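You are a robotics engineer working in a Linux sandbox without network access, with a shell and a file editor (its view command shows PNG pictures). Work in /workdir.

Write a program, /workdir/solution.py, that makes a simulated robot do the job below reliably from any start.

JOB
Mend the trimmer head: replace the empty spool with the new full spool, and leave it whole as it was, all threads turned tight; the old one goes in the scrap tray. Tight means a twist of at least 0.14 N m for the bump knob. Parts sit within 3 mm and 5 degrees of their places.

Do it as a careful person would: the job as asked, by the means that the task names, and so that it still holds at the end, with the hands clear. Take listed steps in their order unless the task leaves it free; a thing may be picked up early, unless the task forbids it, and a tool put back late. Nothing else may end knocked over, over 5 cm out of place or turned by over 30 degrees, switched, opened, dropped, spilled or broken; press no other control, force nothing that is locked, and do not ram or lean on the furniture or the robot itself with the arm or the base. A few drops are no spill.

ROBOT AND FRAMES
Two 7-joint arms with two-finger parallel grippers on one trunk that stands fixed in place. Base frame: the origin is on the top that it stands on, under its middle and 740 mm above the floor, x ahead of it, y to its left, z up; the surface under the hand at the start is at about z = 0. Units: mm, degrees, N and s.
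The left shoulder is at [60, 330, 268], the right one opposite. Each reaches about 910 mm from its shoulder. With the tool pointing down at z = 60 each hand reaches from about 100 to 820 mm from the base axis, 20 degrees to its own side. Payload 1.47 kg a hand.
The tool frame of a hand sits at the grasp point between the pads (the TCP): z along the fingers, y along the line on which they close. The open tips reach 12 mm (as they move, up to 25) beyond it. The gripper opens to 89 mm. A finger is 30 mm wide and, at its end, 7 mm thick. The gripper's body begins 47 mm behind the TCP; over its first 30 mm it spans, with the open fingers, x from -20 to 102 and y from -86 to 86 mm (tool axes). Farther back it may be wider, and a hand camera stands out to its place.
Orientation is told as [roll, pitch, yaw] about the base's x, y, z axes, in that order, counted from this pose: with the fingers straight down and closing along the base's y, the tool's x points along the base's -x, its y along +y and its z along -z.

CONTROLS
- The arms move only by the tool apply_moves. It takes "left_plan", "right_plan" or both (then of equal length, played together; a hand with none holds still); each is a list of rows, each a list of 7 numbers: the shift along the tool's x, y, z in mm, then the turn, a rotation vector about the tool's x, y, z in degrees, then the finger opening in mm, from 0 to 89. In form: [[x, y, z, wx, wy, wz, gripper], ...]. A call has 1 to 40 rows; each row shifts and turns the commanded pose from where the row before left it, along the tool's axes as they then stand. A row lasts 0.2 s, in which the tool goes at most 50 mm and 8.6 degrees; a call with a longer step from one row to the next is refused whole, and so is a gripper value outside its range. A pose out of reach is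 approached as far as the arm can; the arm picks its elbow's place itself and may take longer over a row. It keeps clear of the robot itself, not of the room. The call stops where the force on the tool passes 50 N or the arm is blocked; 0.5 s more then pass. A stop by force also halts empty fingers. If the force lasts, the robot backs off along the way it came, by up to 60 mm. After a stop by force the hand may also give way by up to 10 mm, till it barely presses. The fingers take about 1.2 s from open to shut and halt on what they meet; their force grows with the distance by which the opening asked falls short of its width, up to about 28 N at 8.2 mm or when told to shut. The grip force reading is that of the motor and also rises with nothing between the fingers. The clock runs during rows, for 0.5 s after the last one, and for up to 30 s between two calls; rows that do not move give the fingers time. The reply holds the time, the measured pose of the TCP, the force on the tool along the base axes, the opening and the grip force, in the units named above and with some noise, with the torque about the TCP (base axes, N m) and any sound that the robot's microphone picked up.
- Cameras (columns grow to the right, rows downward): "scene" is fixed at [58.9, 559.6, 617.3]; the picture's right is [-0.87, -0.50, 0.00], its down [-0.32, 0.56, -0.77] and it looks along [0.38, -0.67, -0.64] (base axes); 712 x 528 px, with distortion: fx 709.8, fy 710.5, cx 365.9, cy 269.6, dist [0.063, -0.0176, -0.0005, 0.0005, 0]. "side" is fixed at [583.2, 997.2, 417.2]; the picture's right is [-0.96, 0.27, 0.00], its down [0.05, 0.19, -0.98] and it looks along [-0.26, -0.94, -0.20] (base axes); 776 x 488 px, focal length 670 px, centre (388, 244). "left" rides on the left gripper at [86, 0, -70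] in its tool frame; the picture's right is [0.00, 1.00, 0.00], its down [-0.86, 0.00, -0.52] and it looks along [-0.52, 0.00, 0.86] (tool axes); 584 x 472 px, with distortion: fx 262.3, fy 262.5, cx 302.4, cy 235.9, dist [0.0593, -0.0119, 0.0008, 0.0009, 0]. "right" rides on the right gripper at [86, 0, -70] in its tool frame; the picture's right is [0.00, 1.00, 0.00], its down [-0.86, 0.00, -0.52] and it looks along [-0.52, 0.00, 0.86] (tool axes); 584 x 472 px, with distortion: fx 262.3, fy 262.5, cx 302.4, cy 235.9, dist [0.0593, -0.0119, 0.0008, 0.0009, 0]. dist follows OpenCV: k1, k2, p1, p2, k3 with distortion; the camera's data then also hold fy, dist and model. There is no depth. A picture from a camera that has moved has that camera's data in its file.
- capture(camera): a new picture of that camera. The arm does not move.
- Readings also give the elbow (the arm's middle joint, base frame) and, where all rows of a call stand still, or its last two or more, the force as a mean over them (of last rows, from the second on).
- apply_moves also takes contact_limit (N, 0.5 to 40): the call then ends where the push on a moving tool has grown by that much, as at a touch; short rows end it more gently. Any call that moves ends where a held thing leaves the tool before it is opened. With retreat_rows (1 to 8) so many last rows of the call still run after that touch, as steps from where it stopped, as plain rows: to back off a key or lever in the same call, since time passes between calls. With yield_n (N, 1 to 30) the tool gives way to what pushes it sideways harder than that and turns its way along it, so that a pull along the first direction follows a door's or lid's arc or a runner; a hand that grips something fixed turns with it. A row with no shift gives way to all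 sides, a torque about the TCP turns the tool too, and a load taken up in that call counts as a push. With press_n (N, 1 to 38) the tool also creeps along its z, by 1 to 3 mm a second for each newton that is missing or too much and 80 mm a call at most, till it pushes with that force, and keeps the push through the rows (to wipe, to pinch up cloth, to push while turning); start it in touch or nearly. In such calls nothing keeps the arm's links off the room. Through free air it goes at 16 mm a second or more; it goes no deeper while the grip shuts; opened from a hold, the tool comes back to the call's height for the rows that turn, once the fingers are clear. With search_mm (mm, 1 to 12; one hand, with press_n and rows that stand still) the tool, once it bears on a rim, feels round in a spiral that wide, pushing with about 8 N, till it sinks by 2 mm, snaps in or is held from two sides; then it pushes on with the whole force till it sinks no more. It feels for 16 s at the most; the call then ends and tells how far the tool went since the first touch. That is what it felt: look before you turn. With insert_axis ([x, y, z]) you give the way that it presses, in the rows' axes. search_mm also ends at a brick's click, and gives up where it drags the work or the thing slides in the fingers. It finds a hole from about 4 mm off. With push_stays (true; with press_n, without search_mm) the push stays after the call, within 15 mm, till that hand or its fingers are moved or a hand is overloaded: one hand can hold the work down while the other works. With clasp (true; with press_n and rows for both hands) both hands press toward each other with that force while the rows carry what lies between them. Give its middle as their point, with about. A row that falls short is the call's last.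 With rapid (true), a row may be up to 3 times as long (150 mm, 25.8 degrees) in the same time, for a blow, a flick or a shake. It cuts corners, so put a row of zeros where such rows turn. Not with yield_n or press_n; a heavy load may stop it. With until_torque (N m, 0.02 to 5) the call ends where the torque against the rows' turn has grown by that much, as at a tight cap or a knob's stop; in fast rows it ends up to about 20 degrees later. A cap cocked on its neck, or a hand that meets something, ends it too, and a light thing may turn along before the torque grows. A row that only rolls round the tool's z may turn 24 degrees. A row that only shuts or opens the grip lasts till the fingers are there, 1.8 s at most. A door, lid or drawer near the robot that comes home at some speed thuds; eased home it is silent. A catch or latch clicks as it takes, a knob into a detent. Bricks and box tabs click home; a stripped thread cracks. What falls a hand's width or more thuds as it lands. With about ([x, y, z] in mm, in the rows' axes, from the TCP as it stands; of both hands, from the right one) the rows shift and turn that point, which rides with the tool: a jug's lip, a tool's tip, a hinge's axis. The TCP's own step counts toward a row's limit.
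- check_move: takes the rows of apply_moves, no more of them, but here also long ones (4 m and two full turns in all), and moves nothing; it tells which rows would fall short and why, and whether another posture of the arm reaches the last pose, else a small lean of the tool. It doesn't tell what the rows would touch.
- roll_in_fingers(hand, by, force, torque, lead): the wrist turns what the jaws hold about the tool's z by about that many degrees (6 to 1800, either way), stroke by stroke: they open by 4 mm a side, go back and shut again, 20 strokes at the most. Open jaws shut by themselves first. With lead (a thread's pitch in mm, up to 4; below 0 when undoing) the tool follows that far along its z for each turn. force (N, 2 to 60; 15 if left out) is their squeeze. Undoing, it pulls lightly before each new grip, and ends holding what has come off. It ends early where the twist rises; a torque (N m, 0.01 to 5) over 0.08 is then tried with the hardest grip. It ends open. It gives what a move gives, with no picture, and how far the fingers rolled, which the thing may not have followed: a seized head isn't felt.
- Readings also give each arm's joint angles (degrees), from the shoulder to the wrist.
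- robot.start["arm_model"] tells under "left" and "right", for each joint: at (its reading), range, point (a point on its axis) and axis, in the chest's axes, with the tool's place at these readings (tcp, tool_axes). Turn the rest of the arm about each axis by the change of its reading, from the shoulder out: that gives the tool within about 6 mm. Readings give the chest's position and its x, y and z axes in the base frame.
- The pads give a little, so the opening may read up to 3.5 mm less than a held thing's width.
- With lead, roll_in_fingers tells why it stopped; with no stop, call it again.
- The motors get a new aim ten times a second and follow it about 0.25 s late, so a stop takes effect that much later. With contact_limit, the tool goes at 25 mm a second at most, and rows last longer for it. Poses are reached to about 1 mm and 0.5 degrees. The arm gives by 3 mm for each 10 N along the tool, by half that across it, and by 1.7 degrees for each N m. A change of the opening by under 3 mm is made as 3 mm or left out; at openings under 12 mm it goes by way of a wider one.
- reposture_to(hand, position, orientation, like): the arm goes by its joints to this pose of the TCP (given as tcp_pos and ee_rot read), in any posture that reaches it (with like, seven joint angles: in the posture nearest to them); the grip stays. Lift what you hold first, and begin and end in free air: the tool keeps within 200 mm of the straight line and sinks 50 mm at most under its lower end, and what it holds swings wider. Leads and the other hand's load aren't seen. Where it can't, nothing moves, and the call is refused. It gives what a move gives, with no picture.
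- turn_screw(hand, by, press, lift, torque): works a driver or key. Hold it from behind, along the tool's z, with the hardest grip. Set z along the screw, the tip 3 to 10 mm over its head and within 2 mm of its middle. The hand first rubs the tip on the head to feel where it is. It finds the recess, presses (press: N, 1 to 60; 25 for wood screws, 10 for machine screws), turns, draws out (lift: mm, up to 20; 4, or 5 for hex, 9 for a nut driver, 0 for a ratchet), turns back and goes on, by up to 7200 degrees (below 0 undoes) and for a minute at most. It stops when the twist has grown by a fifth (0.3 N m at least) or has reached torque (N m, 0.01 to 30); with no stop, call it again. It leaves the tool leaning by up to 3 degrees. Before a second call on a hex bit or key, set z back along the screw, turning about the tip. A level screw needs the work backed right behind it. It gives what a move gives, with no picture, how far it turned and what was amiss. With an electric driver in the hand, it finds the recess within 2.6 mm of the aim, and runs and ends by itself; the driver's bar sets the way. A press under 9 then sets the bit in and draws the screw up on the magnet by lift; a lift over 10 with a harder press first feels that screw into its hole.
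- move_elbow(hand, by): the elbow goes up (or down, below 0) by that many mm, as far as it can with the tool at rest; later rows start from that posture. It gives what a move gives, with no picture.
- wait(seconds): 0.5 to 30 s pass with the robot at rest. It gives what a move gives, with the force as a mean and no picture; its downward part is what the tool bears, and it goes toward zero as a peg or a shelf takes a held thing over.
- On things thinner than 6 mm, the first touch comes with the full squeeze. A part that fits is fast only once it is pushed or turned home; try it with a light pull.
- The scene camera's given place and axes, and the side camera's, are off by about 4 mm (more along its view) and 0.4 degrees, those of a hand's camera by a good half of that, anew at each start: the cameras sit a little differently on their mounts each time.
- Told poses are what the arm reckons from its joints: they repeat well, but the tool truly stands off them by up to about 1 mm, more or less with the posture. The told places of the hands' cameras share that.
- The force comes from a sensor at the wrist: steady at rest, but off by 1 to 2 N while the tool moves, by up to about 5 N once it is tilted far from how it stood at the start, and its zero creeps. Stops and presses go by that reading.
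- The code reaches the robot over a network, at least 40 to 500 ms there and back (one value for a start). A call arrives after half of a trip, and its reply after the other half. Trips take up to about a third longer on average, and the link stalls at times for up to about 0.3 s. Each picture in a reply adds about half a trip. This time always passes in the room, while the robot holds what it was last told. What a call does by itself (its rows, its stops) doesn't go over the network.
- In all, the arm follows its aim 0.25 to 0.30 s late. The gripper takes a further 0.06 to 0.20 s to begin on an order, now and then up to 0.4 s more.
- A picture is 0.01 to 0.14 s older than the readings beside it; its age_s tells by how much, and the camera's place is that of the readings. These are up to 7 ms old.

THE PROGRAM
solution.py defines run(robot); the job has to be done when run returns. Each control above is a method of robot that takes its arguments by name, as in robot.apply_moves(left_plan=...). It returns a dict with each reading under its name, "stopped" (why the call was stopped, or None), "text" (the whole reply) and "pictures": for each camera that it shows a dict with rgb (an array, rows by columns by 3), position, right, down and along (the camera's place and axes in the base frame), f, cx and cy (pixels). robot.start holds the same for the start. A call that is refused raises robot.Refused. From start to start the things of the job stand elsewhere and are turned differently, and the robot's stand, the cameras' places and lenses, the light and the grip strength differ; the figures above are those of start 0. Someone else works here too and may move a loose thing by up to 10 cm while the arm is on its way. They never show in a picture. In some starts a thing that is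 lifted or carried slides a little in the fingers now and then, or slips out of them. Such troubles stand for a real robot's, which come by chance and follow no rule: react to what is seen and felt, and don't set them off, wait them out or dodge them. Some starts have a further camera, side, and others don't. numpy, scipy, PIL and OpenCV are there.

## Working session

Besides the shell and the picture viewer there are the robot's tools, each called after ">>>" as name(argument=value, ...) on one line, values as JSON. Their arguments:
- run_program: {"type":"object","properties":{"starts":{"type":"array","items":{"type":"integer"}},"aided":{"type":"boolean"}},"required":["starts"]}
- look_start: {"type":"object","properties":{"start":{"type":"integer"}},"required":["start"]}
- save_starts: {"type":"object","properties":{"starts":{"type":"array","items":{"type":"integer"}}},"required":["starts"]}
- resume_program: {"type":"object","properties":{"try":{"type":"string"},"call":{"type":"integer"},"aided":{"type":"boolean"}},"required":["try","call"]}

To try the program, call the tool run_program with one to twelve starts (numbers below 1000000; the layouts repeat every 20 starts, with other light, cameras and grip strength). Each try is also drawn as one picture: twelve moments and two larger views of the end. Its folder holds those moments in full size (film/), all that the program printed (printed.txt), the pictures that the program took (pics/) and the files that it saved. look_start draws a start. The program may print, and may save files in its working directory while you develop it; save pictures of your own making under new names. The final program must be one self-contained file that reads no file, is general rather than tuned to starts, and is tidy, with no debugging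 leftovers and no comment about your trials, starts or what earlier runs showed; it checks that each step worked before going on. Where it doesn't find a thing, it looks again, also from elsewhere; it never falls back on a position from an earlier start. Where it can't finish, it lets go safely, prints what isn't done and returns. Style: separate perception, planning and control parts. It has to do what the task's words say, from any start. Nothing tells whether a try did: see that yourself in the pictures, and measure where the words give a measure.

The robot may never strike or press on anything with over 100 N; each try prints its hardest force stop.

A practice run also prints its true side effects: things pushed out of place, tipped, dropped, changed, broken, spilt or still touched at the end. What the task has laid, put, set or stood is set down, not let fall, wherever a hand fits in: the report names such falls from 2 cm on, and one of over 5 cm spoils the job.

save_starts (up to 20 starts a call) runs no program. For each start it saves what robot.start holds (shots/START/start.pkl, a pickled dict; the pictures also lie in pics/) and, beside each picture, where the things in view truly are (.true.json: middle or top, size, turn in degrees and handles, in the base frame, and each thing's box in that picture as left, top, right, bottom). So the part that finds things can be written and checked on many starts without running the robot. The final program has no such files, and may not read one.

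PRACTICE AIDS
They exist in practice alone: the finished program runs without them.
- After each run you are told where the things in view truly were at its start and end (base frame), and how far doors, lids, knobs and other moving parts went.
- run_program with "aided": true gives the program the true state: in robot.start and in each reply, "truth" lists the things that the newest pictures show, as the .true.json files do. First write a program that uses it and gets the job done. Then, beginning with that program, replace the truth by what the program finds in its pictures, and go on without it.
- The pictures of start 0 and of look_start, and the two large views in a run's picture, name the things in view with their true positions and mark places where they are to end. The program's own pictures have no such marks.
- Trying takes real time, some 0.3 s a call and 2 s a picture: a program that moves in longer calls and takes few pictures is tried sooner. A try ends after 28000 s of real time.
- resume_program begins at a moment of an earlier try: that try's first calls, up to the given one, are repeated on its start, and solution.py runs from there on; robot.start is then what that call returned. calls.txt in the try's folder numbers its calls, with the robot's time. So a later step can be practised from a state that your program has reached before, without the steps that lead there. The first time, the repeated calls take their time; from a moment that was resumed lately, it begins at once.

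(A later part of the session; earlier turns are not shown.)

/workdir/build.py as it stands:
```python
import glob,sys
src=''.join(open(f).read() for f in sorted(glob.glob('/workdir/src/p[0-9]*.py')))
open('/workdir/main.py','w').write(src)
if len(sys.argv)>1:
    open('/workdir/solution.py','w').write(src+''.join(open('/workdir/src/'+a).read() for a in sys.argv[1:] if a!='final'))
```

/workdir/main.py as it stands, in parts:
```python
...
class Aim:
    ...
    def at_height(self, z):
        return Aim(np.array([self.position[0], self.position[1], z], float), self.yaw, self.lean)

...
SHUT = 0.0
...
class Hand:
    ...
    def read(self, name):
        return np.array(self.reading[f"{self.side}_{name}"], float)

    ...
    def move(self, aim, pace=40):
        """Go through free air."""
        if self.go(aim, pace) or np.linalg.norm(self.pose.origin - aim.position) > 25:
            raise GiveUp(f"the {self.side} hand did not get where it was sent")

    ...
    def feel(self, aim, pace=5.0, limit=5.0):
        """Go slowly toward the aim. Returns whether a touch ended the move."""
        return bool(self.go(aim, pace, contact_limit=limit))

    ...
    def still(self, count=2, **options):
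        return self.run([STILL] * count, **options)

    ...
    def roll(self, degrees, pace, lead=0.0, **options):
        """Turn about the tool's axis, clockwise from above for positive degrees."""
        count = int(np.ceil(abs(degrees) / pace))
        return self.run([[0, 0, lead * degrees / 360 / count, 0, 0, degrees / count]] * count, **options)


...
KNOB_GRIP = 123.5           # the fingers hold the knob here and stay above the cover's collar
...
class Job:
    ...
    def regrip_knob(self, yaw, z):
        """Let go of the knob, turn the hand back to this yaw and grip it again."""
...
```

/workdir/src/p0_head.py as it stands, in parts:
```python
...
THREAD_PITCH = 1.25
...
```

>>> run_program(starts=[300,301,302,303,304,305,306,307,308,309,310,311])

```text
start 300: the program ran to its end; ended at 514 s after 312 calls; force stops 0; side effects: none; picture: runs/040_start300/film.png
truly, at the start (base frame, mm): full spool middle [361.0, 102.0, 26.0], turned -158.0 degrees; spool cover middle [308.0, -100.0, 81.0], turned -90.0 degrees; bump knob middle [308.0, -100.0, 108.0], turned -90.0 degrees; scrap top [368.0, -300.0, 4.0], turned -90.0 degrees; trimmer head leaflet middle [604.0, -84.0, 133.0], turned -88.0 degrees; carburetor middle [322.0, 279.0, 32.0], turned -90.0 degrees; air filter pod middle [404.0, 285.0, 28.0], turned -90.0 degrees; cap nut middle [272.0, 271.0, 20.0], turned -90.0 degrees; scrap tray middle [368.0, -300.0, 16.0], turned -90.0 degrees; plug cap middle [320.0, 327.0, 30.0], turned -90.0 degrees; cap nut middle [272.0, 307.0, 20.0], turned -90.0 degrees; reed block middle [404.0, 367.0, 28.0], turned -90.0 degrees; small spark plug middle [320.0, 371.0, 39.0], turned -90.0 degrees; cap nut middle [272.0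, 343.0, 20.0], turned -90.0 degrees
truly, at the end (base frame, mm): full spool middle [309.0, -100.0, 70.0], turned -158.0 degrees; spool cover middle [308.0, -100.0, 81.0], turned -90.0 degrees; bump knob middle [308.0, -100.0, 108.0], turned 84.0 degrees; empty spool middle [366.0, -292.0, 30.0], turned -130.0 degrees; scrap top [368.0, -300.0, 4.0], turned -90.0 degrees; trimmer head leaflet middle [604.0, -84.0, 133.0], turned -88.0 degrees; scrap tray middle [368.0, -300.0, 16.0], turned -90.0 degrees; engine leaflet middle [616.0, 560.0, 133.0], turned -90.0 degrees; small spark plug middle [320.0, 371.0, 39.0], turned -90.0 degrees; reed block middle [404.0, 367.0, 28.0], turned -90.0 degrees; finned head middle [443.0, 485.0, 12.0], turned 0.0 degrees
The spool is changed and the knob is tight.

start 301: the program ran to its end; ended at 488 s after 325 calls; force stops 0; side effects: none; picture: runs/040_start301/film.png
truly, at the start (base frame, mm): full spool middle [210.0, 136.0, 26.0], turned -15.0 degrees; spool cover middle [258.0, -50.0, 81.0], turned -90.0 degrees; bump knob middle [258.0, -50.0, 108.0], turned -90.0 degrees; scrap top [318.0, -250.0, 4.0], turned -90.0 degrees; trimmer head leaflet middle [538.0, -92.0, 133.0], turned -81.0 degrees; scrap tray middle [318.0, -250.0, 16.0], turned -90.0 degrees; air filter pod middle [354.0, 335.0, 28.0], turned -90.0 degrees; carburetor middle [272.0, 329.0, 32.0], turned -90.0 degrees; cap nut middle [222.0, 321.0, 20.0], turned -90.0 degrees; plug cap middle [270.0, 377.0, 30.0], turned -90.0 degrees
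truly, at the end (base frame, mm): full spool middle [258.0, -50.0, 70.0], turned -7.0 degrees; spool cover middle [258.0, -50.0, 81.0], turned -94.0 degrees; bump knob middle [258.0, -50.0, 108.0], turned 85.0 degrees; empty spool middle [318.0, -244.0, 30.0], turned -130.0 degrees; scrap top [318.0, -250.0, 4.0], turned -90.0 degrees; trimmer head leaflet middle [538.0, -92.0, 133.0], turned -81.0 degrees; scrap tray middle [318.0, -250.0, 16.0], turned -90.0 degrees; engine leaflet middle [566.0, 610.0, 133.0], turned -90.0 degrees; reed block middle [354.0, 417.0, 28.0], turned -90.0 degrees; small spark plug middle [270.0, 421.0, 39.0], turned -90.0 degrees; finned head middle [393.0, 535.0, 12.0], turned 0.0 degrees; plug cap middle [270.0, 377.0, 30.0], turned -90.0 degrees; air filter pod middle [354.0, 335.0, 28.0], turned -90.0 degrees
The spool is changed and the knob is tight.

start 302: the program ran to its end; ended at 541 s after 335 calls; force stops 0; side effects: none; picture: runs/040_start302/film.png
truly, at the start (base frame, mm): full spool middle [169.0, 30.0, 26.0], turned 129.0 degrees; spool cover middle [208.0, -150.0, 81.0], turned -90.0 degrees; bump knob middle [208.0, -150.0, 108.0], turned -90.0 degrees; scrap top [268.0, -350.0, 4.0], turned -90.0 degrees; trimmer head leaflet middle [412.0, -28.0, 133.0], turned -85.0 degrees; air filter pod middle [304.0, 235.0, 28.0], turned -90.0 degrees; scrap tray middle [268.0, -350.0, 16.0], turned -90.0 degrees; carburetor middle [222.0, 229.0, 32.0], turned -90.0 degrees
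truly, at the end (base frame, mm): full spool middle [209.0, -150.0, 70.0], turned 123.0 degrees; spool cover middle [208.0, -150.0, 81.0], turned -90.0 degrees; bump knob middle [208.0, -150.0, 108.0], turned 60.0 degrees; empty spool middle [286.0, -342.0, 30.0], turned -133.0 degrees; scrap top [268.0, -350.0, 4.0], turned -90.0 degrees; trimmer head leaflet middle [412.0, -28.0, 133.0], turned -85.0 degrees; scrap tray middle [268.0, -350.0, 16.0], turned -90.0 degrees; engine leaflet middle [517.0, 510.0, 133.0], turned -90.0 degrees; finned head middle [343.0, 435.0, 12.0], turned 0.0 degrees
The spool is changed and the knob is tight.

start 303: the program ran to its end; ended at 512 s after 325 calls; force stops 0; side effects: none; picture: runs/040_start303/film.png
truly, at the start (base frame, mm): full spool middle [179.0, 184.0, 26.0], turned 63.0 degrees; spool cover middle [258.0, -50.0, 81.0], turned -90.0 degrees; bump knob middle [258.0, -50.0, 108.0], turned -90.0 degrees; scrap top [318.0, -250.0, 4.0], turned -90.0 degrees; trimmer head leaflet middle [516.0, -128.0, 133.0], turned -88.0 degrees; scrap tray middle [318.0, -250.0, 16.0], turned -90.0 degrees; air filter pod middle [354.0, 335.0, 28.0], turned -90.0 degrees; carburetor middle [272.0, 329.0, 32.0], turned -90.0 degrees
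truly, at the end (base frame, mm): full spool middle [259.0, -50.0, 70.0], turned 63.0 degrees; spool cover middle [258.0, -50.0, 81.0], turned -91.0 degrees; bump knob middle [258.0, -50.0, 108.0], turned 129.0 degrees; empty spool middle [320.0, -248.0, 30.0], turned -130.0 degrees; scrap top [318.0, -250.0, 4.0], turned -90.0 degrees; trimmer head leaflet middle [516.0, -128.0, 133.0], turned -88.0 degrees; scrap tray middle [318.0, -250.0, 16.0], turned -90.0 degrees; engine leaflet middle [567.0, 610.0, 133.0], turned -90.0 degrees; reed block middle [354.0, 417.0, 28.0], turned -90.0 degrees; small spark plug middle [270.0, 421.0, 39.0], turned -90.0 degrees; finned head middle [393.0, 535.0, 12.0], turned 0.0 degrees; plug cap middle [270.0, 377.0, 30.0], turned -90.0 degrees
The spool is changed and the knob is tight.

start 304: the program ran to its end; ended at 569 s after 336 calls; force stops 0; side effects: none; picture: runs/040_start304/film.png
truly, at the start (base frame, mm): full spool middle [294.0, 171.0, 26.0], turned 153.0 degrees; spool cover middle [208.0, -50.0, 81.0], turned -90.0 degrees; bump knob middle [208.0, -50.0, 108.0], turned -90.0 degrees; scrap top [268.0, -250.0, 4.0], turned -90.0 degrees; trimmer head leaflet middle [482.0, -124.0, 133.0], turned -87.0 degrees; scrap tray middle [268.0, -250.0, 16.0], turned -90.0 degrees; air filter pod middle [304.0, 335.0, 28.0], turned -90.0 degrees; carburetor middle [222.0, 329.0, 32.0], turned -90.0 degrees
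truly, at the end (base frame, mm): full spool middle [208.0, -49.0, 70.0], turned 153.0 degrees; spool cover middle [208.0, -50.0, 81.0], turned -90.0 degrees; bump knob middle [208.0, -50.0, 108.0], turned 144.0 degrees; empty spool middle [278.0, -242.0, 30.0], turned -130.0 degrees; scrap top [268.0, -250.0, 4.0], turned -90.0 degrees; trimmer head leaflet middle [482.0, -124.0, 133.0], turned -87.0 degrees; scrap tray middle [268.0, -250.0, 16.0], turned -90.0 degrees; engine leaflet middle [517.0, 610.0, 133.0], turned -90.0 degrees; reed block middle [304.0, 417.0, 28.0], turned -90.0 degrees; finned head middle [343.0, 535.0, 12.0], turned 0.0 degrees
The spool is changed and the knob is tight.

start 305: the program ran to its end; ended at 538 s after 349 calls; force stops 0; side effects: none; picture: runs/040_start305/film.png
truly, at the start (base frame, mm): full spool middle [353.0, 65.0, 26.0], turned -46.0 degrees; spool cover middle [308.0, -100.0, 81.0], turned -90.0 degrees; bump knob middle [308.0, -100.0, 108.0], turned -90.0 degrees; scrap top [368.0, -300.0, 4.0], turned -90.0 degrees; trimmer head leaflet middle [586.0, -49.0, 133.0], turned -96.0 degrees; scrap tray middle [368.0, -300.0, 16.0], turned -90.0 degrees; air filter pod middle [404.0, 285.0, 28.0], turned -90.0 degrees; carburetor middle [322.0, 279.0, 32.0], turned -90.0 degrees; cap nut middle [272.0, 271.0, 20.0], turned -90.0 degrees; plug cap middle [320.0, 327.0, 30.0], turned -90.0 degrees; reed block middle [404.0, 367.0, 28.0], turned -90.0 degrees; cap nut middle [272.0, 307.0, 20.0], turned -90.0 degrees
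truly, at the end (base frame, mm): full spool middle [309.0, -100.0, 70.0], turned -38.0 degrees; spool cover middle [308.0, -100.0, 81.0], turned -95.0 degrees; bump knob middle [308.0, -100.0, 108.0], turned 69.0 degrees; empty spool middle [371.0, -298.0, 30.0], turned -130.0 degrees; scrap top [368.0, -300.0, 4.0], turned -90.0 degrees; trimmer head leaflet middle [586.0, -49.0, 133.0], turned -96.0 degrees; scrap tray middle [368.0, -300.0, 16.0], turned -90.0 degrees; engine leaflet middle [617.0, 560.0, 133.0], turned -90.0 degrees; small spark plug middle [320.0, 371.0, 39.0], turned -90.0 degrees; reed block middle [404.0, 367.0, 28.0], turned -90.0 degrees; finned head middle [443.0, 485.0, 12.0], turned 0.0 degrees; cylinder barrel middle [443.0, 625.0, 27.0], turned 180.0 degrees
The spool is changed and the knob is tight.

start 306: the program ran to its end; ended at 507 s after 329 calls; force stops 0; side effects: none; picture: runs/040_start306/film.png
truly, at the start (base frame, mm): full spool middle [182.0, 94.0, 26.0], turned -142.0 degrees; spool cover middle [258.0, -50.0, 81.0], turned -90.0 degrees; bump knob middle [258.0, -50.0, 108.0], turned -90.0 degrees; scrap top [318.0, -250.0, 4.0], turned -90.0 degrees; trimmer head leaflet middle [540.0, -156.0, 133.0], turned -94.0 degrees; scrap tray middle [318.0, -250.0, 16.0], turned -90.0 degrees
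truly, at the end (base frame, mm): full spool middle [259.0, -50.0, 70.0], turned -143.0 degrees; spool cover middle [258.0, -50.0, 81.0], turned -95.0 degrees; bump knob middle [258.0, -50.0, 108.0], turned 39.0 degrees; empty spool middle [321.0, -250.0, 30.0], turned -130.0 degrees; scrap top [318.0, -250.0, 4.0], turned -90.0 degrees; scrap tray middle [318.0, -250.0, 16.0], turned -90.0 degrees; trimmer head leaflet middle [540.0, -156.0, 133.0], turned -94.0 degrees; engine leaflet middle [566.0, 610.0, 133.0], turned -90.0 degrees; reed block middle [354.0, 417.0, 28.0], turned -90.0 degrees; small spark plug middle [270.0, 421.0, 39.0], turned -90.0 degrees; finned head middle [393.0, 535.0, 12.0], turned 0.0 degrees
The spool is changed and the knob is tight.

start 307: the program ran to its end; ended at 491 s after 309 calls; force stops 0; side effects: none; picture: runs/040_start307/film.png
truly, at the start (base frame, mm): full spool middle [291.0, 81.0, 26.0], turned 169.0 degrees; spool cover middle [308.0, -150.0, 81.0], turned -90.0 degrees; bump knob middle [308.0, -150.0, 108.0], turned -90.0 degrees; scrap top [368.0, -350.0, 4.0], turned -90.0 degrees; scrap tray middle [368.0, -350.0, 16.0], turned -90.0 degrees; trimmer head leaflet middle [609.0, -234.0, 133.0], turned -95.0 degrees; carburetor middle [322.0, 229.0, 32.0], turned -90.0 degrees; air filter pod middle [404.0, 235.0, 28.0], turned -90.0 degrees; cap nut middle [272.0, 221.0, 20.0], turned -90.0 degrees; plug cap middle [320.0, 277.0, 30.0], turned -90.0 degrees; cap nut middle [272.0, 257.0, 20.0], turned -90.0 degrees
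truly, at the end (base frame, mm): full spool middle [308.0, -149.0, 70.0], turned 169.0 degrees; spool cover middle [308.0, -150.0, 81.0], turned -91.0 degrees; bump knob middle [308.0, -150.0, 108.0], turned -170.0 degrees; empty spool middle [371.0, -349.0, 30.0], turned -130.0 degrees; scrap top [368.0, -350.0, 4.0], turned -90.0 degrees; scrap tray middle [368.0, -350.0, 16.0], turned -90.0 degrees; trimmer head leaflet middle [609.0, -234.0, 133.0], turned -95.0 degrees; engine leaflet middle [617.0, 510.0, 133.0], turned -90.0 degrees; cylinder barrel middle [443.0, 575.0, 27.0], turned 180.0 degrees; finned head middle [443.0, 435.0, 12.0], turned 0.0 degrees
The spool is changed and the knob is tight.

start 308: the program ran to its end; ended at 519 s after 330 calls; force stops 0; side effects: none; picture: runs/040_start308/film.png
truly, at the start (base frame, mm): full spool middle [293.0, 113.0, 26.0], turned -43.0 degrees; spool cover middle [258.0, -50.0, 81.0], turned -90.0 degrees; bump knob middle [258.0, -50.0, 108.0], turned -90.0 degrees; scrap top [318.0, -250.0, 4.0], turned -90.0 degrees; trimmer head leaflet middle [536.0, -161.0, 133.0], turned -84.0 degrees; scrap tray middle [318.0, -250.0, 16.0], turned -90.0 degrees; air filter pod middle [354.0, 335.0, 28.0], turned -90.0 degrees; carburetor middle [272.0, 329.0, 32.0], turned -90.0 degrees; plug cap middle [270.0, 377.0, 30.0], turned -90.0 degrees; reed block middle [354.0, 417.0, 28.0], turned -90.0 degrees
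truly, at the end (base frame, mm): full spool middle [258.0, -49.0, 70.0], turned -43.0 degrees; spool cover middle [258.0, -50.0, 81.0], turned -90.0 degrees; bump knob middle [258.0, -50.0, 108.0], turned 115.0 degrees; empty spool middle [323.0, -246.0, 30.0], turned -134.0 degrees; scrap top [318.0, -250.0, 4.0], turned -90.0 degrees; trimmer head leaflet middle [536.0, -161.0, 133.0], turned -84.0 degrees; scrap tray middle [318.0, -250.0, 16.0], turned -90.0 degrees; engine leaflet middle [567.0, 610.0, 133.0], turned -90.0 degrees; reed block middle [354.0, 417.0, 28.0], turned -90.0 degrees; small spark plug middle [270.0, 421.0, 39.0], turned -90.0 degrees; finned head middle [393.0, 535.0, 12.0], turned 0.0 degrees; plug cap middle [270.0, 377.0, 30.0], turned -90.0 degrees
The spool is changed and the knob is tight.

start 309: the program ran to its end; ended at 281 s after 183 calls; force stops 0; side effects: none; picture: runs/040_start309/film.png
truly, at the start (base frame, mm): full spool middle [166.0, 28.0, 26.0], turned 117.0 degrees; spool cover middle [308.0, -50.0, 81.0], turned -90.0 degrees; bump knob middle [308.0, -50.0, 108.0], turned -90.0 degrees; scrap top [368.0, -250.0, 4.0], turned -90.0 degrees; scrap tray middle [368.0, -250.0, 16.0], turned -90.0 degrees; trimmer head leaflet middle [566.0, -142.0, 133.0], turned -86.0 degrees
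truly, at the end (base frame, mm): full spool middle [166.0, 28.0, 26.0], turned 117.0 degrees; spool cover middle [308.0, -50.0, 81.0], turned -90.0 degrees; bump knob middle [308.0, -50.0, 115.0], turned -125.0 degrees; empty spool middle [308.0, -50.0, 70.0], turned -90.0 degrees; scrap top [368.0, -250.0, 4.0], turned -90.0 degrees; trimmer head leaflet middle [566.0, -142.0, 133.0], turned -86.0 degrees; scrap tray middle [368.0, -250.0, 16.0], turned -90.0 degrees; small spark plug middle [320.0, 421.0, 39.0], turned -90.0 degrees; reed block middle [404.0, 417.0, 28.0], turned -90.0 degrees; plug cap middle [320.0, 377.0, 30.0], turned -90.0 degrees; engine leaflet middle [616.0, 610.0, 133.0], turned -90.0 degrees; finned head middle [443.0, 535.0, 12.0], turned 0.0 degrees; air filter pod middle [404.0, 335.0, 28.0], turned -90.0 degrees
Stopped: the knob doesn't come off. Not done: take off the knob; take off the cover; scrap the empty spool; put in the full spool; snap on the cover; screw the knob tight.

start 310: the program ran to its end; ended at 491 s after 317 calls; force stops 0; side effects: none; picture: runs/040_start310/film.png
truly, at the start (base frame, mm): full spool middle [272.0, 94.0, 26.0], turned 152.0 degrees; spool cover middle [308.0, -50.0, 81.0], turned -90.0 degrees; bump knob middle [308.0, -50.0, 108.0], turned -90.0 degrees; scrap top [368.0, -250.0, 4.0], turned -90.0 degrees; scrap tray middle [368.0, -250.0, 16.0], turned -90.0 degrees; trimmer head leaflet middle [603.0, -101.0, 133.0], turned -84.0 degrees; carburetor middle [322.0, 329.0, 32.0], turned -90.0 degrees
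truly, at the end (base frame, mm): full spool middle [308.0, -49.0, 70.0], turned 152.0 degrees; spool cover middle [308.0, -50.0, 81.0], turned -92.0 degrees; bump knob middle [308.0, -50.0, 108.0], turned 105.0 degrees; empty spool middle [368.0, -247.0, 30.0], turned -130.0 degrees; scrap top [368.0, -250.0, 4.0], turned -90.0 degrees; trimmer head leaflet middle [603.0, -101.0, 133.0], turned -84.0 degrees; scrap tray middle [368.0, -250.0, 16.0], turned -90.0 degrees; small spark plug middle [320.0, 421.0, 39.0], turned -90.0 degrees; reed block middle [404.0, 417.0, 28.0], turned -90.0 degrees; plug cap middle [320.0, 377.0, 30.0], turned -90.0 degrees; engine leaflet middle [616.0, 610.0, 133.0], turned -90.0 degrees; finned head middle [443.0, 535.0, 12.0], turned 0.0 degrees; air filter pod middle [404.0, 335.0, 28.0], turned -90.0 degrees
The spool is changed and the knob is tight.

start 311: the program ran to its end; ended at 515 s after 316 calls; force stops 0; side effects: none; picture: runs/040_start311/film.png
truly, at the start (base frame, mm): full spool middle [207.0, 102.0, 26.0], turned -137.0 degrees; spool cover middle [308.0, -100.0, 81.0], turned -90.0 degrees; bump knob middle [308.0, -100.0, 108.0], turned -90.0 degrees; scrap top [368.0, -300.0, 4.0], turned -90.0 degrees; trimmer head leaflet middle [587.0, -129.0, 133.0], turned -100.0 degrees; scrap tray middle [368.0, -300.0, 16.0], turned -90.0 degrees; air filter pod middle [404.0, 285.0, 28.0], turned -90.0 degrees; carburetor middle [322.0, 279.0, 32.0], turned -90.0 degrees
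truly, at the end (base frame, mm): full spool middle [309.0, -100.0, 70.0], turned -137.0 degrees; spool cover middle [308.0, -100.0, 81.0], turned -89.0 degrees; bump knob middle [308.0, -100.0, 108.0], turned -27.0 degrees; empty spool middle [370.0, -298.0, 30.0], turned -130.0 degrees; scrap top [368.0, -300.0, 4.0], turned -90.0 degrees; trimmer head leaflet middle [587.0, -129.0, 133.0], turned -100.0 degrees; scrap tray middle [368.0, -300.0, 16.0], turned -90.0 degrees; engine leaflet middle [616.0, 560.0, 133.0], turned -90.0 degrees; small spark plug middle [320.0, 371.0, 39.0], turned -90.0 degrees; reed block middle [404.0, 367.0, 28.0], turned -90.0 degrees; finned head middle [443.0, 485.0, 12.0], turned 0.0 degrees; cylinder barrel middle [443.0, 625.0, 27.0], turned -180.0 degrees
The spool is changed and the knob is tight.
```

View /workdir/runs/040_start309/film.png

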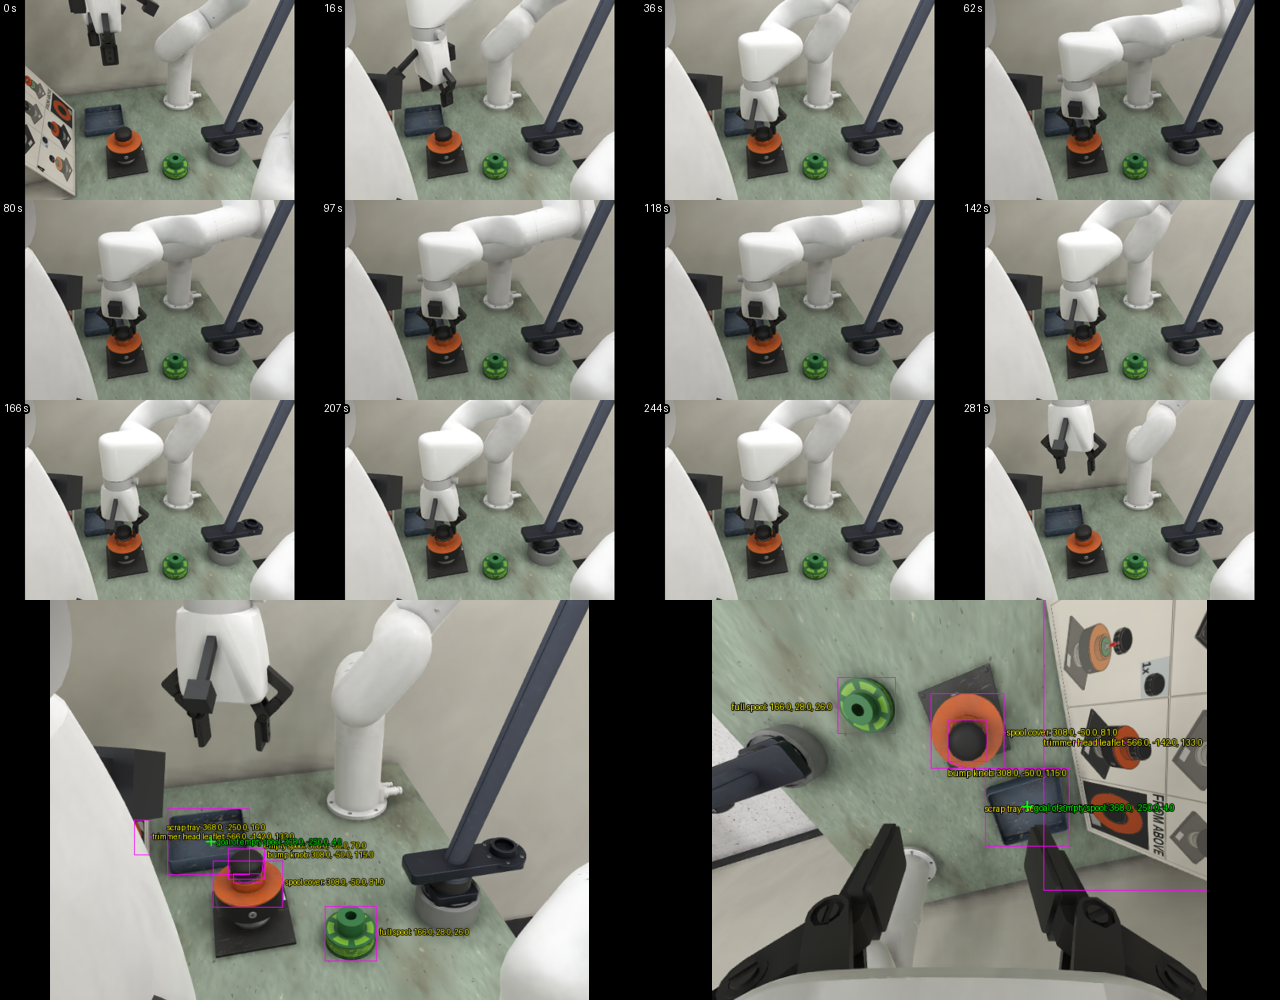

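```bash
cd /workdir && ls runs/040_start309 runs/040_start309/pics; sed -n 20,110p runs/040_start309/calls.txt | cut -c1-200
```

```text
runs/040_start309:
calls.txt
film
film.png
pics
printed.txt
solution.py

runs/040_start309/pics:
000_left.json
000_left.png
000_right.json
000_right.png
000_scene.json
000_scene.png
000_side.json
000_side.png
010_right.json
010_right.png
014_right.json
014_right.png
019_right.json
019_right.png
022_right.json
022_right.png
026_right.json
026_right.png
20 20.1 s check_move
21 23.1 s apply_moves
22 23.2 s capture
23 24.7 s apply_moves
24 25.6 s apply_moves
25 28.6 s apply_moves
26 29.4 s apply_moves
27 30.2 s apply_moves
28 32.0 s apply_moves
29 35.6 s apply_moves
30 37.3 s apply_moves
31 39.6 s apply_moves
32 40.4 s apply_moves
33 43.2 s apply_moves
34 45.6 s apply_moves
35 48.1 s apply_moves
36 50.3 s apply_moves
37 51.1 s apply_moves
38 52.9 s apply_moves
39 55.4 s apply_moves
40 57.0 s apply_moves
41 59.2 s apply_moves
42 60.0 s apply_moves
43 61.8 s apply_moves
44 64.2 s apply_moves
45 65.9 s apply_moves
46 68.1 s apply_moves
47 68.9 s apply_moves
48 70.9 s apply_moves
49 73.4 s apply_moves
50 75.1 s apply_moves
51 77.3 s apply_moves
52 78.1 s apply_moves
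53 79.5 s apply_moves
54 82.0 s apply_moves
55 83.6 s apply_moves
56 85.8 s apply_moves
57 86.6 s apply_moves
58 88.4 s apply_moves
59 91.0 s apply_moves
60 92.2 s apply_moves
61 94.4 s apply_moves
62 95.2 s apply_moves
63 97.2 s apply_moves
64 99.7 s apply_moves
65 100.3 s apply_moves
66 101.2 s apply_moves
67 102.8 s apply_moves
68 105.0 s apply_moves
69 105.8 s apply_moves
70 107.8 s apply_moves
71 110.2 s apply_moves
72 110.9 s apply_moves
73 111.7 s apply_moves
74 113.0 s apply_moves
75 115.2 s apply_moves
76 116.0 s apply_moves
77 118.0 s apply_moves
78 120.4 s apply_moves
79 121.1 s apply_moves
80 121.9 s apply_moves
81 123.6 s apply_moves
82 125.8 s apply_moves
83 126.6 s apply_moves
84 128.6 s apply_moves
85 131.0 s apply_moves
86 131.7 s apply_moves
87 132.5 s apply_moves
88 134.2 s apply_moves
89 136.4 s apply_moves
90 137.2 s apply_moves
91 139.2 s apply_moves
92 141.6 s apply_moves
93 142.3 s apply_moves
94 143.1 s apply_moves
95 144.3 s apply_moves
96 146.6 s apply_moves
97 147.4 s apply_moves
98 149.4 s apply_moves
99 151.8 s apply_moves
100 153.2 s apply_moves
101 154.1 s apply_moves
102 155.3 s apply_moves
103 157.5 s apply_moves
104 158.3 s apply_moves
105 160.3 s apply_moves
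106 162.8 s apply_moves
107 164.3 s apply_moves
108 165.1 s apply_moves
109 166.3 s apply_moves
110 168.5 s apply_moves
```

```bash
cd /workdir && cp solution.py sol_040_final.py && python3 build.py debug.py
```

```text
(no output)
```

>>> run_program(starts=[309])

```text
start 309: the program ran to its end; ended at 506 s after 333 calls; force stops 0; side effects: none; picture: runs/041_start309/film.png
truly, at the start (base frame, mm): full spool middle [166.0, 28.0, 26.0], turned 117.0 degrees; spool cover middle [308.0, -50.0, 81.0], turned -90.0 degrees; bump knob middle [308.0, -50.0, 108.0], turned -90.0 degrees; scrap top [368.0, -250.0, 4.0], turned -90.0 degrees; scrap tray middle [368.0, -250.0, 16.0], turned -90.0 degrees; trimmer head leaflet middle [566.0, -142.0, 133.0], turned -86.0 degrees
truly, at the end (base frame, mm): full spool middle [308.0, -50.0, 70.0], turned 117.0 degrees; spool cover middle [308.0, -50.0, 81.0], turned -90.0 degrees; bump knob middle [308.0, -50.0, 108.0], turned -96.0 degrees; empty spool middle [369.0, -250.0, 30.0], turned -130.0 degrees; scrap top [368.0, -250.0, 4.0], turned -90.0 degrees; trimmer head leaflet middle [566.0, -142.0, 133.0], turned -86.0 degrees; scrap tray middle [368.0, -250.0, 16.0], turned -90.0 degrees; small spark plug middle [320.0, 421.0, 39.0], turned -90.0 degrees; reed block middle [404.0, 417.0, 28.0], turned -90.0 degrees; plug cap middle [320.0, 377.0, 30.0], turned -90.0 degrees; engine leaflet middle [616.0, 610.0, 133.0], turned -90.0 degrees; finned head middle [443.0, 535.0, 12.0], turned 0.0 degrees; air filter pod middle [404.0, 335.0, 28.0], turned -90.0 degrees
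The spool is changed and the knob is tight.
```

```bash
cd /workdir && sed -n 55,110p runs/041_start309/log.txt | cut -c1-260; sed -n 110,190p runs/040_start309/calls.txt | tr '\n' ';' | sed 's/ s apply_moves//g'; cat src/probe3.py
```

```text
56 apply t80.9 r1 [306.1, -49.9, 124.0] [-0.4, 0.0, -110.0] F[0.1, 0.2, -0.2] Tz-0.01 w62.7 ey-233 q[-24, -28, 72, 144, 35, 52, -49]  
57 apply t83.1 r8 [306.2, -49.9, 124.7] [0.0, 0.1, 70.0] F[0.5, -0.1, 0.4] Tz-0.01 w62.7 ey-127 q[-39, -65, 77, 140, 64, 79, 111]  
58 apply t83.9 r1 [305.1, -49.7, 122.9] [0.1, 0.1, 70.3] F[0.0, 0.1, -0.1] Tz-0.01 w62.7 ey-128 q[-39, -65, 77, 140, 64, 79, 111]  
59 apply t85.7 r1 [305.6, -49.9, 123.0] [0.0, 0.1, 70.2] F[0.3, -0.1, 0.4] Tz0.0 w48.8 ey-128 q[-39, -65, 77, 140, 64, 79, 111]  
60 apply t88.1 r9 [306.4, -48.2, 123.9] [0.1, 0.1, -109.6] F[7.6, 0.4, 0.3] Tz-0.03 w48.3 ey-230 q[-25, -29, 73, 143, 36, 52, -49]  
61 apply t89.3 r1 [305.3, -49.3, 123.8] [-0.2, 0.2, -109.7] F[0.2, 0.0, 0.1] Tz-0.01 w62.7 ey-231 q[-25, -29, 72, 144, 36, 52, -50]  
62 apply t91.6 r8 [305.6, -49.8, 123.5] [-0.2, -0.1, 69.5] F[0.2, 0.0, 0.0] Tz-0.01 w62.7 ey-127 q[-38, -65, 77, 140, 64, 79, 112]  
63 apply t92.4 r1 [305.5, -49.7, 123.4] [0.4, 0.0, 70.2] F[0.2, 0.1, -0.1] Tz-0.01 w62.7 ey-127 q[-39, -65, 77, 140, 64, 79, 111]  
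64 apply t94.4 r1 [305.9, -49.9, 123.5] [0.4, 0.0, 70.2] F[0.3, 0.2, 0.2] Tz0.01 w48.3 ey-127 q[-39, -65, 77, 140, 64, 79, 111]  
65 apply t96.8 r9 [306.6, -48.6, 124.4] [-0.2, 0.1, -109.6] F[2.7, 2.8, 0.2] Tz0.03 w48.3 ey-229 q[-25, -30, 73, 143, 37, 52, -50]  
66 apply t97.9 r18 [306.6, -48.6, 124.4] [-0.1, 0.1, -109.5] F[1.5, 2.7, 0.1] Tz-0.02 w48.3 ey-229 q[-25, -30, 73, 143, 37, 52, -50] {'contact_limit': 3} ["stopped in row 2 (right hand): the force on the tool changed by as much as was asked; the commanded pose
67 apply t98.7 r1 [306.5, -48.6, 124.4] [0.0, 0.1, -109.5] F[3.9, 2.4, 0.1] Tz-0.01 w48.3 ey-229 q[-25, -30, 73, 143, 37, 52, -50]  
68 apply t100.3 r1 [306.5, -48.6, 124.3] [0.0, 0.1, -109.4] F[0.3, 0.0, 0.0] Tz-0.01 w62.7 ey-229 q[-25, -30, 73, 143, 36, 52, -50]  
69 apply t102.5 r8 [305.6, -49.3, 124.8] [0.5, 0.1, 69.7] F[0.2, 0.4, 0.1] Tz0.0 w62.7 ey-126 q[-39, -65, 77, 140, 64, 80, 111]  
70 apply t103.4 r1 [305.5, -50.5, 123.4] [-0.1, 0.1, 69.8] F[-0.1, 0.1, 0.1] Tz-0.01 w62.7 ey-127 q[-39, -66, 77, 140, 64, 79, 111]  
71 apply t105.4 r1 [305.6, -50.5, 123.5] [-0.1, 0.1, 69.8] F[-0.2, 0.1, 0.4] Tz0.0 w48.8 ey-127 q[-39, -66, 77, 140, 64, 79, 111]  
72 apply t107.8 r9 [306.8, -47.9, 124.3] [-0.2, 0.5, -109.6] F[2.1, 4.9, 0.1] Tz0.02 w48.3 ey-228 q[-25, -30, 73, 143, 38, 52, -50]  
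73 apply t108.5 r18 [306.7, -48.0, 124.0] [0.0, 0.6, -109.2] F[5.5, 2.7, 0.1] Tz-0.03 w48.3 ey-228 q[-25, -30, 73, 144, 38, 52, -51] {'contact_limit': 3} ["stopped in row 1 (right hand): the force on the tool changed by as much as was asked; the commanded pose
74 apply t109.3 r1 [306.7, -48.1, 124.0] [-0.1, 0.4, -110.1] F[2.2, 4.1, 0.1] Tz0.04 w48.3 ey-228 q[-25, -30, 73, 144, 38, 52, -50]  
75 apply t111.8 r1 [306.7, -48.4, 123.3] [-0.1, 0.4, -109.8] F[0.1, -0.1, 0.2] Tz0.0 w62.7 ey-228 q[-25, -30, 73, 144, 38, 52, -50]  
76 apply t114.0 r8 [305.8, -50.5, 124.3] [0.3, 0.1, 69.3] F[-0.1, 0.0, -0.2] Tz0.0 w62.7 ey-125 q[-39, -66, 77, 140, 64, 80, 111]  
77 apply t114.8 r1 [305.8, -49.3, 124.1] [-0.1, 0.0, 69.9] F[-0.2, -0.2, -0.2] Tz0.0 w62.7 ey-129 q[-38, -64, 77, 140, 64, 78, 112]  
78 apply t116.8 r1 [306.0, -49.4, 124.2] [-0.2, 0.0, 69.9] F[0.2, -0.2, 0.3] Tz-0.01 w48.3 ey-129 q[-38, -64, 77, 140, 64, 78, 112]  
79 apply t119.2 r9 [306.3, -48.8, 125.1] [-0.1, 0.3, -109.9] F[2.8, 5.1, 0.3] Tz-0.02 w48.3 ey-234 q[-24, -28, 71, 144, 35, 52, -48]  
80 apply t119.9 r18 [306.3, -48.8, 124.6] [0.2, 0.2, -109.5] F[4.7, -1.9, -0.1] Tz-0.03 w48.3 ey-234 q[-24, -28, 72, 144, 35, 51, -49] {'contact_limit': 3} ["stopped in row 1 (right hand): the force on the tool changed by as much as was asked; the commanded po
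81 apply t120.7 r1 [306.2, -48.9, 124.6] [0.0, 0.5, -110.0] F[1.6, 5.2, -3.9] Tz0.02 w48.3 ey-235 q[-24, -28, 71, 144, 36, 51, -48]  
82 apply t123.2 r1 [306.3, -49.2, 124.0] [0.2, 0.4, -109.6] F[0.4, 0.0, 0.0] Tz0.0 w62.7 ey-235 q[-24, -28, 71, 144, 35, 51, -49]  
83 apply t125.4 r8 [305.3, -49.5, 125.1] [0.0, -0.2, 69.2] F[0.1, -0.2, 0.2] Tz-0.01 w62.7 ey-129 q[-38, -65, 77, 140, 64, 79, 112]  
84 apply t126.2 r1 [305.3, -49.5, 124.0] [0.1, -0.2, 70.0] F[0.2, -0.2, 0.1] Tz0.0 w62.7 ey-129 q[-38, -64, 77, 140, 64, 78, 111]  
85 apply t128.2 r1 [305.8, -49.8, 124.2] [0.0, -0.2, 70.2] F[0.4, -0.2, 0.3] Tz0.02 w48.3 ey-129 q[-38, -64, 77, 140, 64, 78, 111]  
86 apply t130.7 r9 [306.6, -48.8, 124.9] [0.1, 0.3, -109.3] F[6.2, -1.3, 0.8] Tz-0.01 w48.3 ey-234 q[-24, -28, 72, 144, 35, 52, -49]  
87 apply t131.3 r18 [306.7, -48.9, 124.5] [-0.2, 0.3, -109.2] F[-1.6, 2.4, -0.3] Tz0.03 w48.3 ey-234 q[-24, -28, 72, 144, 35, 52, -49] {'contact_limit': 3} ["stopped in row 1 (right hand): the force on the tool changed by as much as was asked; the commanded po
88 apply t132.2 r1 [306.3, -48.8, 124.4] [0.3, 0.1, -109.7] F[9.6, 1.8, -4.3] Tz-0.02 w48.3 ey-233 q[-24, -29, 72, 144, 35, 52, -48]  
89 apply t134.2 r1 [306.4, -48.7, 123.6] [0.0, 0.1, -109.6] F[0.3, -0.1, -0.3] Tz0.0 w62.7 ey-234 q[-24, -28, 72, 144, 35, 51, -49]  
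90 apply t136.5 r8 [305.7, -49.1, 125.0] [-0.2, 0.2, 69.5] F[0.3, 0.2, -0.5] Tz0.01 w62.7 ey-128 q[-38, -65, 77, 140, 64, 79, 112]  
91 apply t137.3 r1 [305.3, -49.9, 123.9] [0.2, -0.3, 70.0] F[0.1, 0.0, 0.0] Tz0.0 w62.7 ey-129 q[-38, -64, 77, 140, 64, 79, 111]  
92 apply t139.3 r1 [305.5, -50.0, 124.0] [0.1, -0.3, 70.0] F[0.0, 0.1, 0.4] Tz-0.01 w48.3 ey-129 q[-38, -64, 77, 140, 64, 78, 111]  
93 apply t141.9 r9 [306.5, -48.4, 124.9] [-0.1, 0.5, -109.6] F[8.7, 7.1, -0.5] Tz-0.03 w48.3 ey-233 q[-24, -29, 72, 144, 36, 52, -49]  
94 apply t142.6 r18 [306.5, -48.4, 124.6] [-0.1, 0.4, -109.4] F[3.9, -0.7, 0.5] Tz-0.03 w48.3 ey-233 q[-24, -29, 72, 144, 36, 52, -50] {'contact_limit': 3} ["stopped in row 1 (right hand): the force on the tool changed by as much as was asked; the commanded po
95 apply t143.4 r1 [306.3, -48.5, 123.9] [0.2, 0.6, -109.8] F[9.8, 8.2, -11.6] Tz-0.03 w48.3 ey-233 q[-24, -29, 72, 144, 36, 51, -49]  
96 apply t145.5 r1 [306.5, -48.8, 122.9] [0.1, 0.6, -109.2] F[0.3, 0.3, 0.0] Tz-0.01 w62.4 ey-233 q[-24, -29, 72, 144, 36, 51, -50]  
97 apply t147.8 r8 [306.4, -49.9, 125.1] [0.0, -0.2, 69.0] F[0.4, 0.0, -0.3] Tz0.0 w62.4 ey-127 q[-39, -65, 77, 140, 64, 79, 112]  
98 apply t148.6 r1 [304.9, -50.6, 124.3] [0.0, -0.2, 70.2] F[0.3, 0.1, -0.1] Tz0.0 w62.4 ey-128 q[-38, -65, 77, 140, 64, 79, 111]  
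99 apply t150.4 r1 [305.4, -50.8, 124.4] [-0.1, -0.2, 70.1] F[3.0, -0.4, 1.8] Tz0.01 w48.3 ey-128 q[-38, -65, 77, 140, 64, 79, 111]  
100 apply t152.8 r9 [306.5, -47.7, 125.4] [0.3, 0.3, -109.7] F[5.0, 5.4, -0.1] Tz0.01 w48.3 ey-231 q[-24, -30, 72, 144, 36, 52, -49]  
101 apply t154.4 r18 [306.1, -48.3, 127.0] [0.2, 0.5, -109.5] F[2.1, 2.5, -1.2] Tz0.0 w48.3 ey-232 q[-24, -30, 71, 144, 36, 52, -49] {'contact_limit': 3} ["stopped in row 5 (right hand): the force on the tool changed by as much as was asked; the commanded pose
102 apply t155.2 r1 [306.7, -47.9, 125.9] [0.0, 0.2, -109.8] F[4.9, 4.4, -0.3] Tz0.0 w48.3 ey-231 q[-24, -29, 72, 143, 36, 52, -49]  
103 apply t156.8 r1 [306.6, -47.8, 125.7] [0.3, 0.1, -109.6] F[0.3, 0.1, -0.4] Tz0.0 w62.4 ey-231 q[-24, -29, 72, 143, 36, 52, -49]  
104 apply t159.0 r8 [305.7, -49.6, 125.4] [-0.1, 0.2, 69.4] F[1.0, 0.1, 0.1] Tz0.0 w62.4 ey-126 q[-39, -65, 77, 140, 64, 80, 112]  
105 apply t159.9 r1 [305.0, -49.5, 123.1] [-0.1, -0.3, 70.2] F[0.3, -0.2, -0.1] Tz0.0 w62.4 ey-128 q[-38, -65, 77, 140, 64, 79, 111]  
106 apply t161.8 r1 [305.3, -49.8, 123.0] [-0.2, -0.2, 70.2] F[0.4, 0.1, -0.3] Tz-0.01 w48.3 ey-128 q[-38, -65, 77, 140, 64, 79, 111]  
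107 apply t164.3 r9 [306.3, -48.3, 124.6] [0.1, 0.4, -109.2] F[3.1, 1.2, -0.4] Tz-0.01 w48.3 ey-229 q[-25, -30, 72, 144, 37, 52, -50]  
108 apply t168.5 r18 [305.1, -50.1, 137.0] [0.0, 0.2, -109.6] F[0.5, -0.1, -0.7] Tz-0.01 w48.3 ey-232 q[-23, -31, 69, 143, 37, 55, -50] {'contact_limit': 3} 
109 apply t169.7 r3 [304.9, -49.5, 180.0] [0.0, 0.2, -109.6] F[0.4, 0.2, -0.8] Tz-0.01 w48.3 ey-239 q[-19, -35, 62, 139, 34, 63, -49]  
110 check every row is in reach
111 apply t171.7 r6 [252.7, 61.0, 179.5] [0.2, 0.0, -154.8] F[0.5, 0.1, -0.6] Tz0.0 w48.3 ey-188 q[-29, -44, 80, 125, 46, 71, 4]  
110 168.5;111 169.3;112 171.1;113 173.6;114 175.3;115 176.1;116 177.3;117 179.6;118 180.4;119 182.4;120 184.8;121 186.4;122 187.2;123 188.4;124 190.6;125 191.4;126 193.4;127 195.8;128 197.3;129 198.2;130 199.4;131 201.8;132 202.6;133 204.6;134 207.0;135 208.2;136 209.1;137 210.7;138 212.9;139 213.7;140 215.7;141 218.1;142 219.8;143 220.6;144 221.8;145 224.0;146 224.8;147 226.8;148 229.2;149 230.9;150 231.8;151 233.0;152 235.3;153 236.1;154 237.9;155 240.4;156 241.9;157 242.7;158 243.9;159 246.1;160 247.0;161 248.9;162 251.4;163 253.1;164 254.1;165 255.3;166 257.6;167 258.4;168 260.4;169 262.8;170 264.5;171 265.4;172 266.6;173 268.9;174 269.7;175 271.7;176 274.1;177 275.5;178 276.3;179 277.6;180 278.6;181 279.6;182 280.8;
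def note(*a): pass
def skeleton(m, joints):
    link = Pose(np.zeros(3), np.eye(3)); points = []
    for point, axis, angle in zip(m.points, m.axes, joints - m.zero):
        points.append(link.apply(point)); rotation = turn(axis * angle)
        link = link.then(Pose(point - rotation @ point, rotation))
    return np.array(points)
def mast(m, q):
    P = skeleton(m, q); t = np.linspace(0, 1, 21)[:, None]
    return min(np.linalg.norm((a + t * (b - a))[:, :2], axis=1).min() for a, b in zip(P[2:], P[3:]))
def run(robot):
    job = Job(robot); hand = job.hand; left = job.left; m = hand.model
    left.move(LEFT_PARKING)
    for goal, n in (((190, 120, 180), 1), ((190, 120, 180), 3), ((150, 160, 180), 2), ((100, 110, 180), 2)):
        hand.reposture(HOME, HOME_JOINTS)
        path = hand.aim.path_through([Aim(np.array(goal, float), 160.0)], 45)
        print("goal", goal, n)
        for i in range(n, len(path) + n - 1, n):
            aim = path[min(i, len(path) - 1)]
            q = m.follow(hand.read("joint angles"), hand.aim.path_through([aim], 30))[-1]
            rows = [[*map(float, row), WIDE] for row in hand.rows_through([aim], 46)]
            hand.reading = robot.apply_moves(right_plan=rows); hand.sent = None
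            print(np.round(hand.pose.origin), "model", np.round(q[:4]), round(mast(m, q)), "real", np.round(hand.read("joint angles")[:4]), hand.read("elbow"), round(mast(m, hand.read("joint angles"))), hand.reading["stopped"] or "")
        hand.move(Aim(np.array([300.0, 0, 330]), 170.0))
```

```bash
cd /workdir && cat > src/probe4.py <<'EOF'


class ArmModel:
    def __init__(s, *a): pass
def show(tag, hand):
    print(f"{tag:8s}", hand.read("tcp_pos"), hand.read("ee_rot"), "F", hand.read("force"), "T", hand.read("ft_torque"), (hand.reading["stopped"] or "")[:30], round(hand.reading["clock"], 1))
def run(robot):
    job = Job(robot); hand = job.hand
    hand.asked = SHUT
    job.bench.head = np.array([305.5, -49.8])
    show("start", hand)
    for i in range(9):
        before = hand.aim
        if i % 3 == 1:
            hand.still(2, yield_n=1); show("yield", hand)
        if i % 3 == 2:
            hand.still(4, yield_n=1); show("yield4", hand)
        b = hand.aim
        held = hand.feel(b.at_height(hand.height + 4.5), pace=0.7, limit=3); show(f"pull {held}", hand)
        hand.move(b); show("back", hand)
        job.regrip_knob(70, KNOB_GRIP); show("regrip", hand)
        hand.roll(-180, pace=20, lead=THREAD_PITCH); show("rolled", hand)
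EOF
python3 build.py probe4.py
```

```text
(no output)
```

>>> resume_program(try="040_start309", call=106)

```text
start 309: the program ran to its end; ended at 278 s after 69 calls; force stops 0; side effects: th knob is still touched; picture: runs/042_start309/film.png
truly, at the start (base frame, mm): full spool middle [166.0, 28.0, 26.0], turned 117.0 degrees; spool cover middle [308.0, -50.0, 81.0], turned -90.0 degrees; bump knob middle [308.0, -50.0, 108.0], turned -90.0 degrees; scrap top [368.0, -250.0, 4.0], turned -90.0 degrees; scrap tray middle [368.0, -250.0, 16.0], turned -90.0 degrees; trimmer head leaflet middle [566.0, -142.0, 133.0], turned -86.0 degrees
truly, at the end (base frame, mm): full spool middle [166.0, 28.0, 26.0], turned 117.0 degrees; spool cover middle [308.0, -50.0, 81.0], turned -90.0 degrees; bump knob middle [308.0, -50.0, 115.0], turned 84.0 degrees; empty spool middle [308.0, -50.0, 70.0], turned -90.0 degrees; scrap top [368.0, -250.0, 4.0], turned -90.0 degrees; scrap tray middle [368.0, -250.0, 16.0], turned -90.0 degrees; trimmer head leaflet middle [566.0, -142.0, 133.0], turned -86.0 degrees; cap nut middle [272.0, 321.0, 20.0], turned -90.0 degrees; carburetor middle [322.0, 329.0, 32.0], turned -90.0 degrees; air filter pod middle [404.0, 335.0, 28.0], turned -90.0 degrees; cap nut middle [272.0, 357.0, 20.0], turned -90.0 degrees; small spark plug middle [320.0, 421.0, 39.0], turned -90.0 degrees; reed block middle [404.0, 417.0, 28.0], turned -90.0 degrees; plug cap middle [320.0, 377.0, 30.0], turned -90.0 degrees; engine leaflet middle [616.0, 610.0, 133.0], turned -90.0 degrees; finned head middle [443.0, 535.0, 12.0], turned 0.0 degrees
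.9] [ 1.000e-01  3.000e-01 -1.095e+02] F [ 3.4  3.5 -0.7] T [-0.03 -0.03 -0.01]  214.2
yield    [306.5 -48.6 124.9] [   0.     0.  -109.4] F [ 1.5  2.3 -0.5] T [0.01 0.01 0.  ]  215.2
pull False [306.  -49.  128.1] [   0.    -0.2 -109.8] F [ 0.3  0.  -0.6] T [-0.01  0.04  0.  ]  217.2
back     [306.4 -48.3 125.3] [ 0.000e+00 -1.000e-01 -1.098e+02] F [ 1.3  1.4 -0.6] T [-0.02  0.03 -0.01]  218.1
regrip   [305.4 -49.8 123.6] [-0.2  0.  70.2] F [ 0.3  0.3 -0.1] T [-0.07  0.03  0.  ]  224.3
rolled   [306.2 -48.6 124.9] [   0.3    0.3 -109.3] F [ 3.5  1.8 -0.2] T [-0.03 -0.03  0.  ]  226.7
yield4   [306.3 -48.6 124.8] [   0.2    0.2 -109.5] F [ 0.9  0.4 -0.3] T [-0.01  0.05  0.  ]  228.2
pull False [306.9 -49.2 128.2] [   0.2    0.2 -109.6] F [ 0.1  0.  -0.6] T [-0.01  0.02 -0.01]  230.2
back     [306.2 -48.8 124.9] [   0.2    0.2 -109.6] F [ 0.5  0.1 -0.7] T [-0.01  0.04  0.  ]  231.0
regrip   [305.7 -48.9 123.9] [ 0.1  0.  70.2] F [0.3 0.1 0.1] T [-0.02  0.01  0.  ]  237.3
rolled   [305.8 -49.4 124.3] [  -0.2    0.2 -110. ] F [ 0.9  0.1 -0.1] T [-0.03  0.03  0.  ]  239.8
pull False [305.7 -49.3 128.2] [  -0.2    0.2 -109.9] F [ 0.4 -0.2 -0.6] T [ 0.02  0.06 -0.01]  241.8
back     [305.9 -49.3 124. ] [  -0.2    0.2 -109.9] F [ 0.6  0.2 -0.4] T [-0.02  0.03  0.01]  242.6
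regrip   [305.2 -50.4 123.2] [ 0.2  0.2 70.2] F [0.2 0.1 0.1] T [-0.02  0.02 -0.01]  248.8
rolled   [306.6 -48.4 124.6] [   0.2    0.3 -109.6] F [ 3.5  3.3 -0.4] T [ 0.03 -0.03  0.  ]  251.3
yield    [306.7 -48.2 123.8] [   0.     0.  -109.9] F [0.9 0.8 0.2] T [-0.03  0.05  0.  ]  252.3
pull False [306.7 -48.2 128.5] [ 1.0e-01  1.0e-01 -1.1e+02] F [ 0.2  0.  -0.9] T [-0.01  0.03 -0.01]  254.3
back     [306.6 -48.4 123.7] [ 0.000e+00  1.000e-01 -1.101e+02] F [0.2 1.3 1.3] T [-0.01  0.08 -0.01]  255.1
regrip   [305.3 -49.9 124. ] [-0.2 -0.2 70.2] F [0.2 0.  0.1] T [-0.02  0.   -0.01]  261.4
rolled   [306.2 -48.7 125.4] [   0.2    0.5 -109.3] F [ 3.9  1.7 -0.5] T [0.02 0.01 0.  ]  263.8
yield4   [306.3 -48.7 124.8] [ 1.000e-01  3.000e-01 -1.097e+02] F [ 0.7  0.3 -0.1] T [-0.01  0.02  0.  ]  265.2
pull False [306.1 -48.7 129.2] [ 1.000e-01  3.000e-01 -1.097e+02] F [ 0.3  0.1 -0.8] T [-0.03  0.04 -0.01]  267.3
back     [306.7 -48.7 123.9] [  -0.2    0.3 -109.8] F [-3.2  1.9 -2.2] T [-0.14 -0.5   0.02]  268.1
regrip   [305.8 -49.8 124.1] [ 0.1  0.  70.6] F [ 0.3 -0.2  0.1] T [ 0.03  0.04 -0.01]  275.2
rolled   [305.6 -51.5 123.5] [  -0.2    0.  -110.5] F [-1.6 -4.8 -0.3] T [ 0.03 -0.03 -0.61]  278.2
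```

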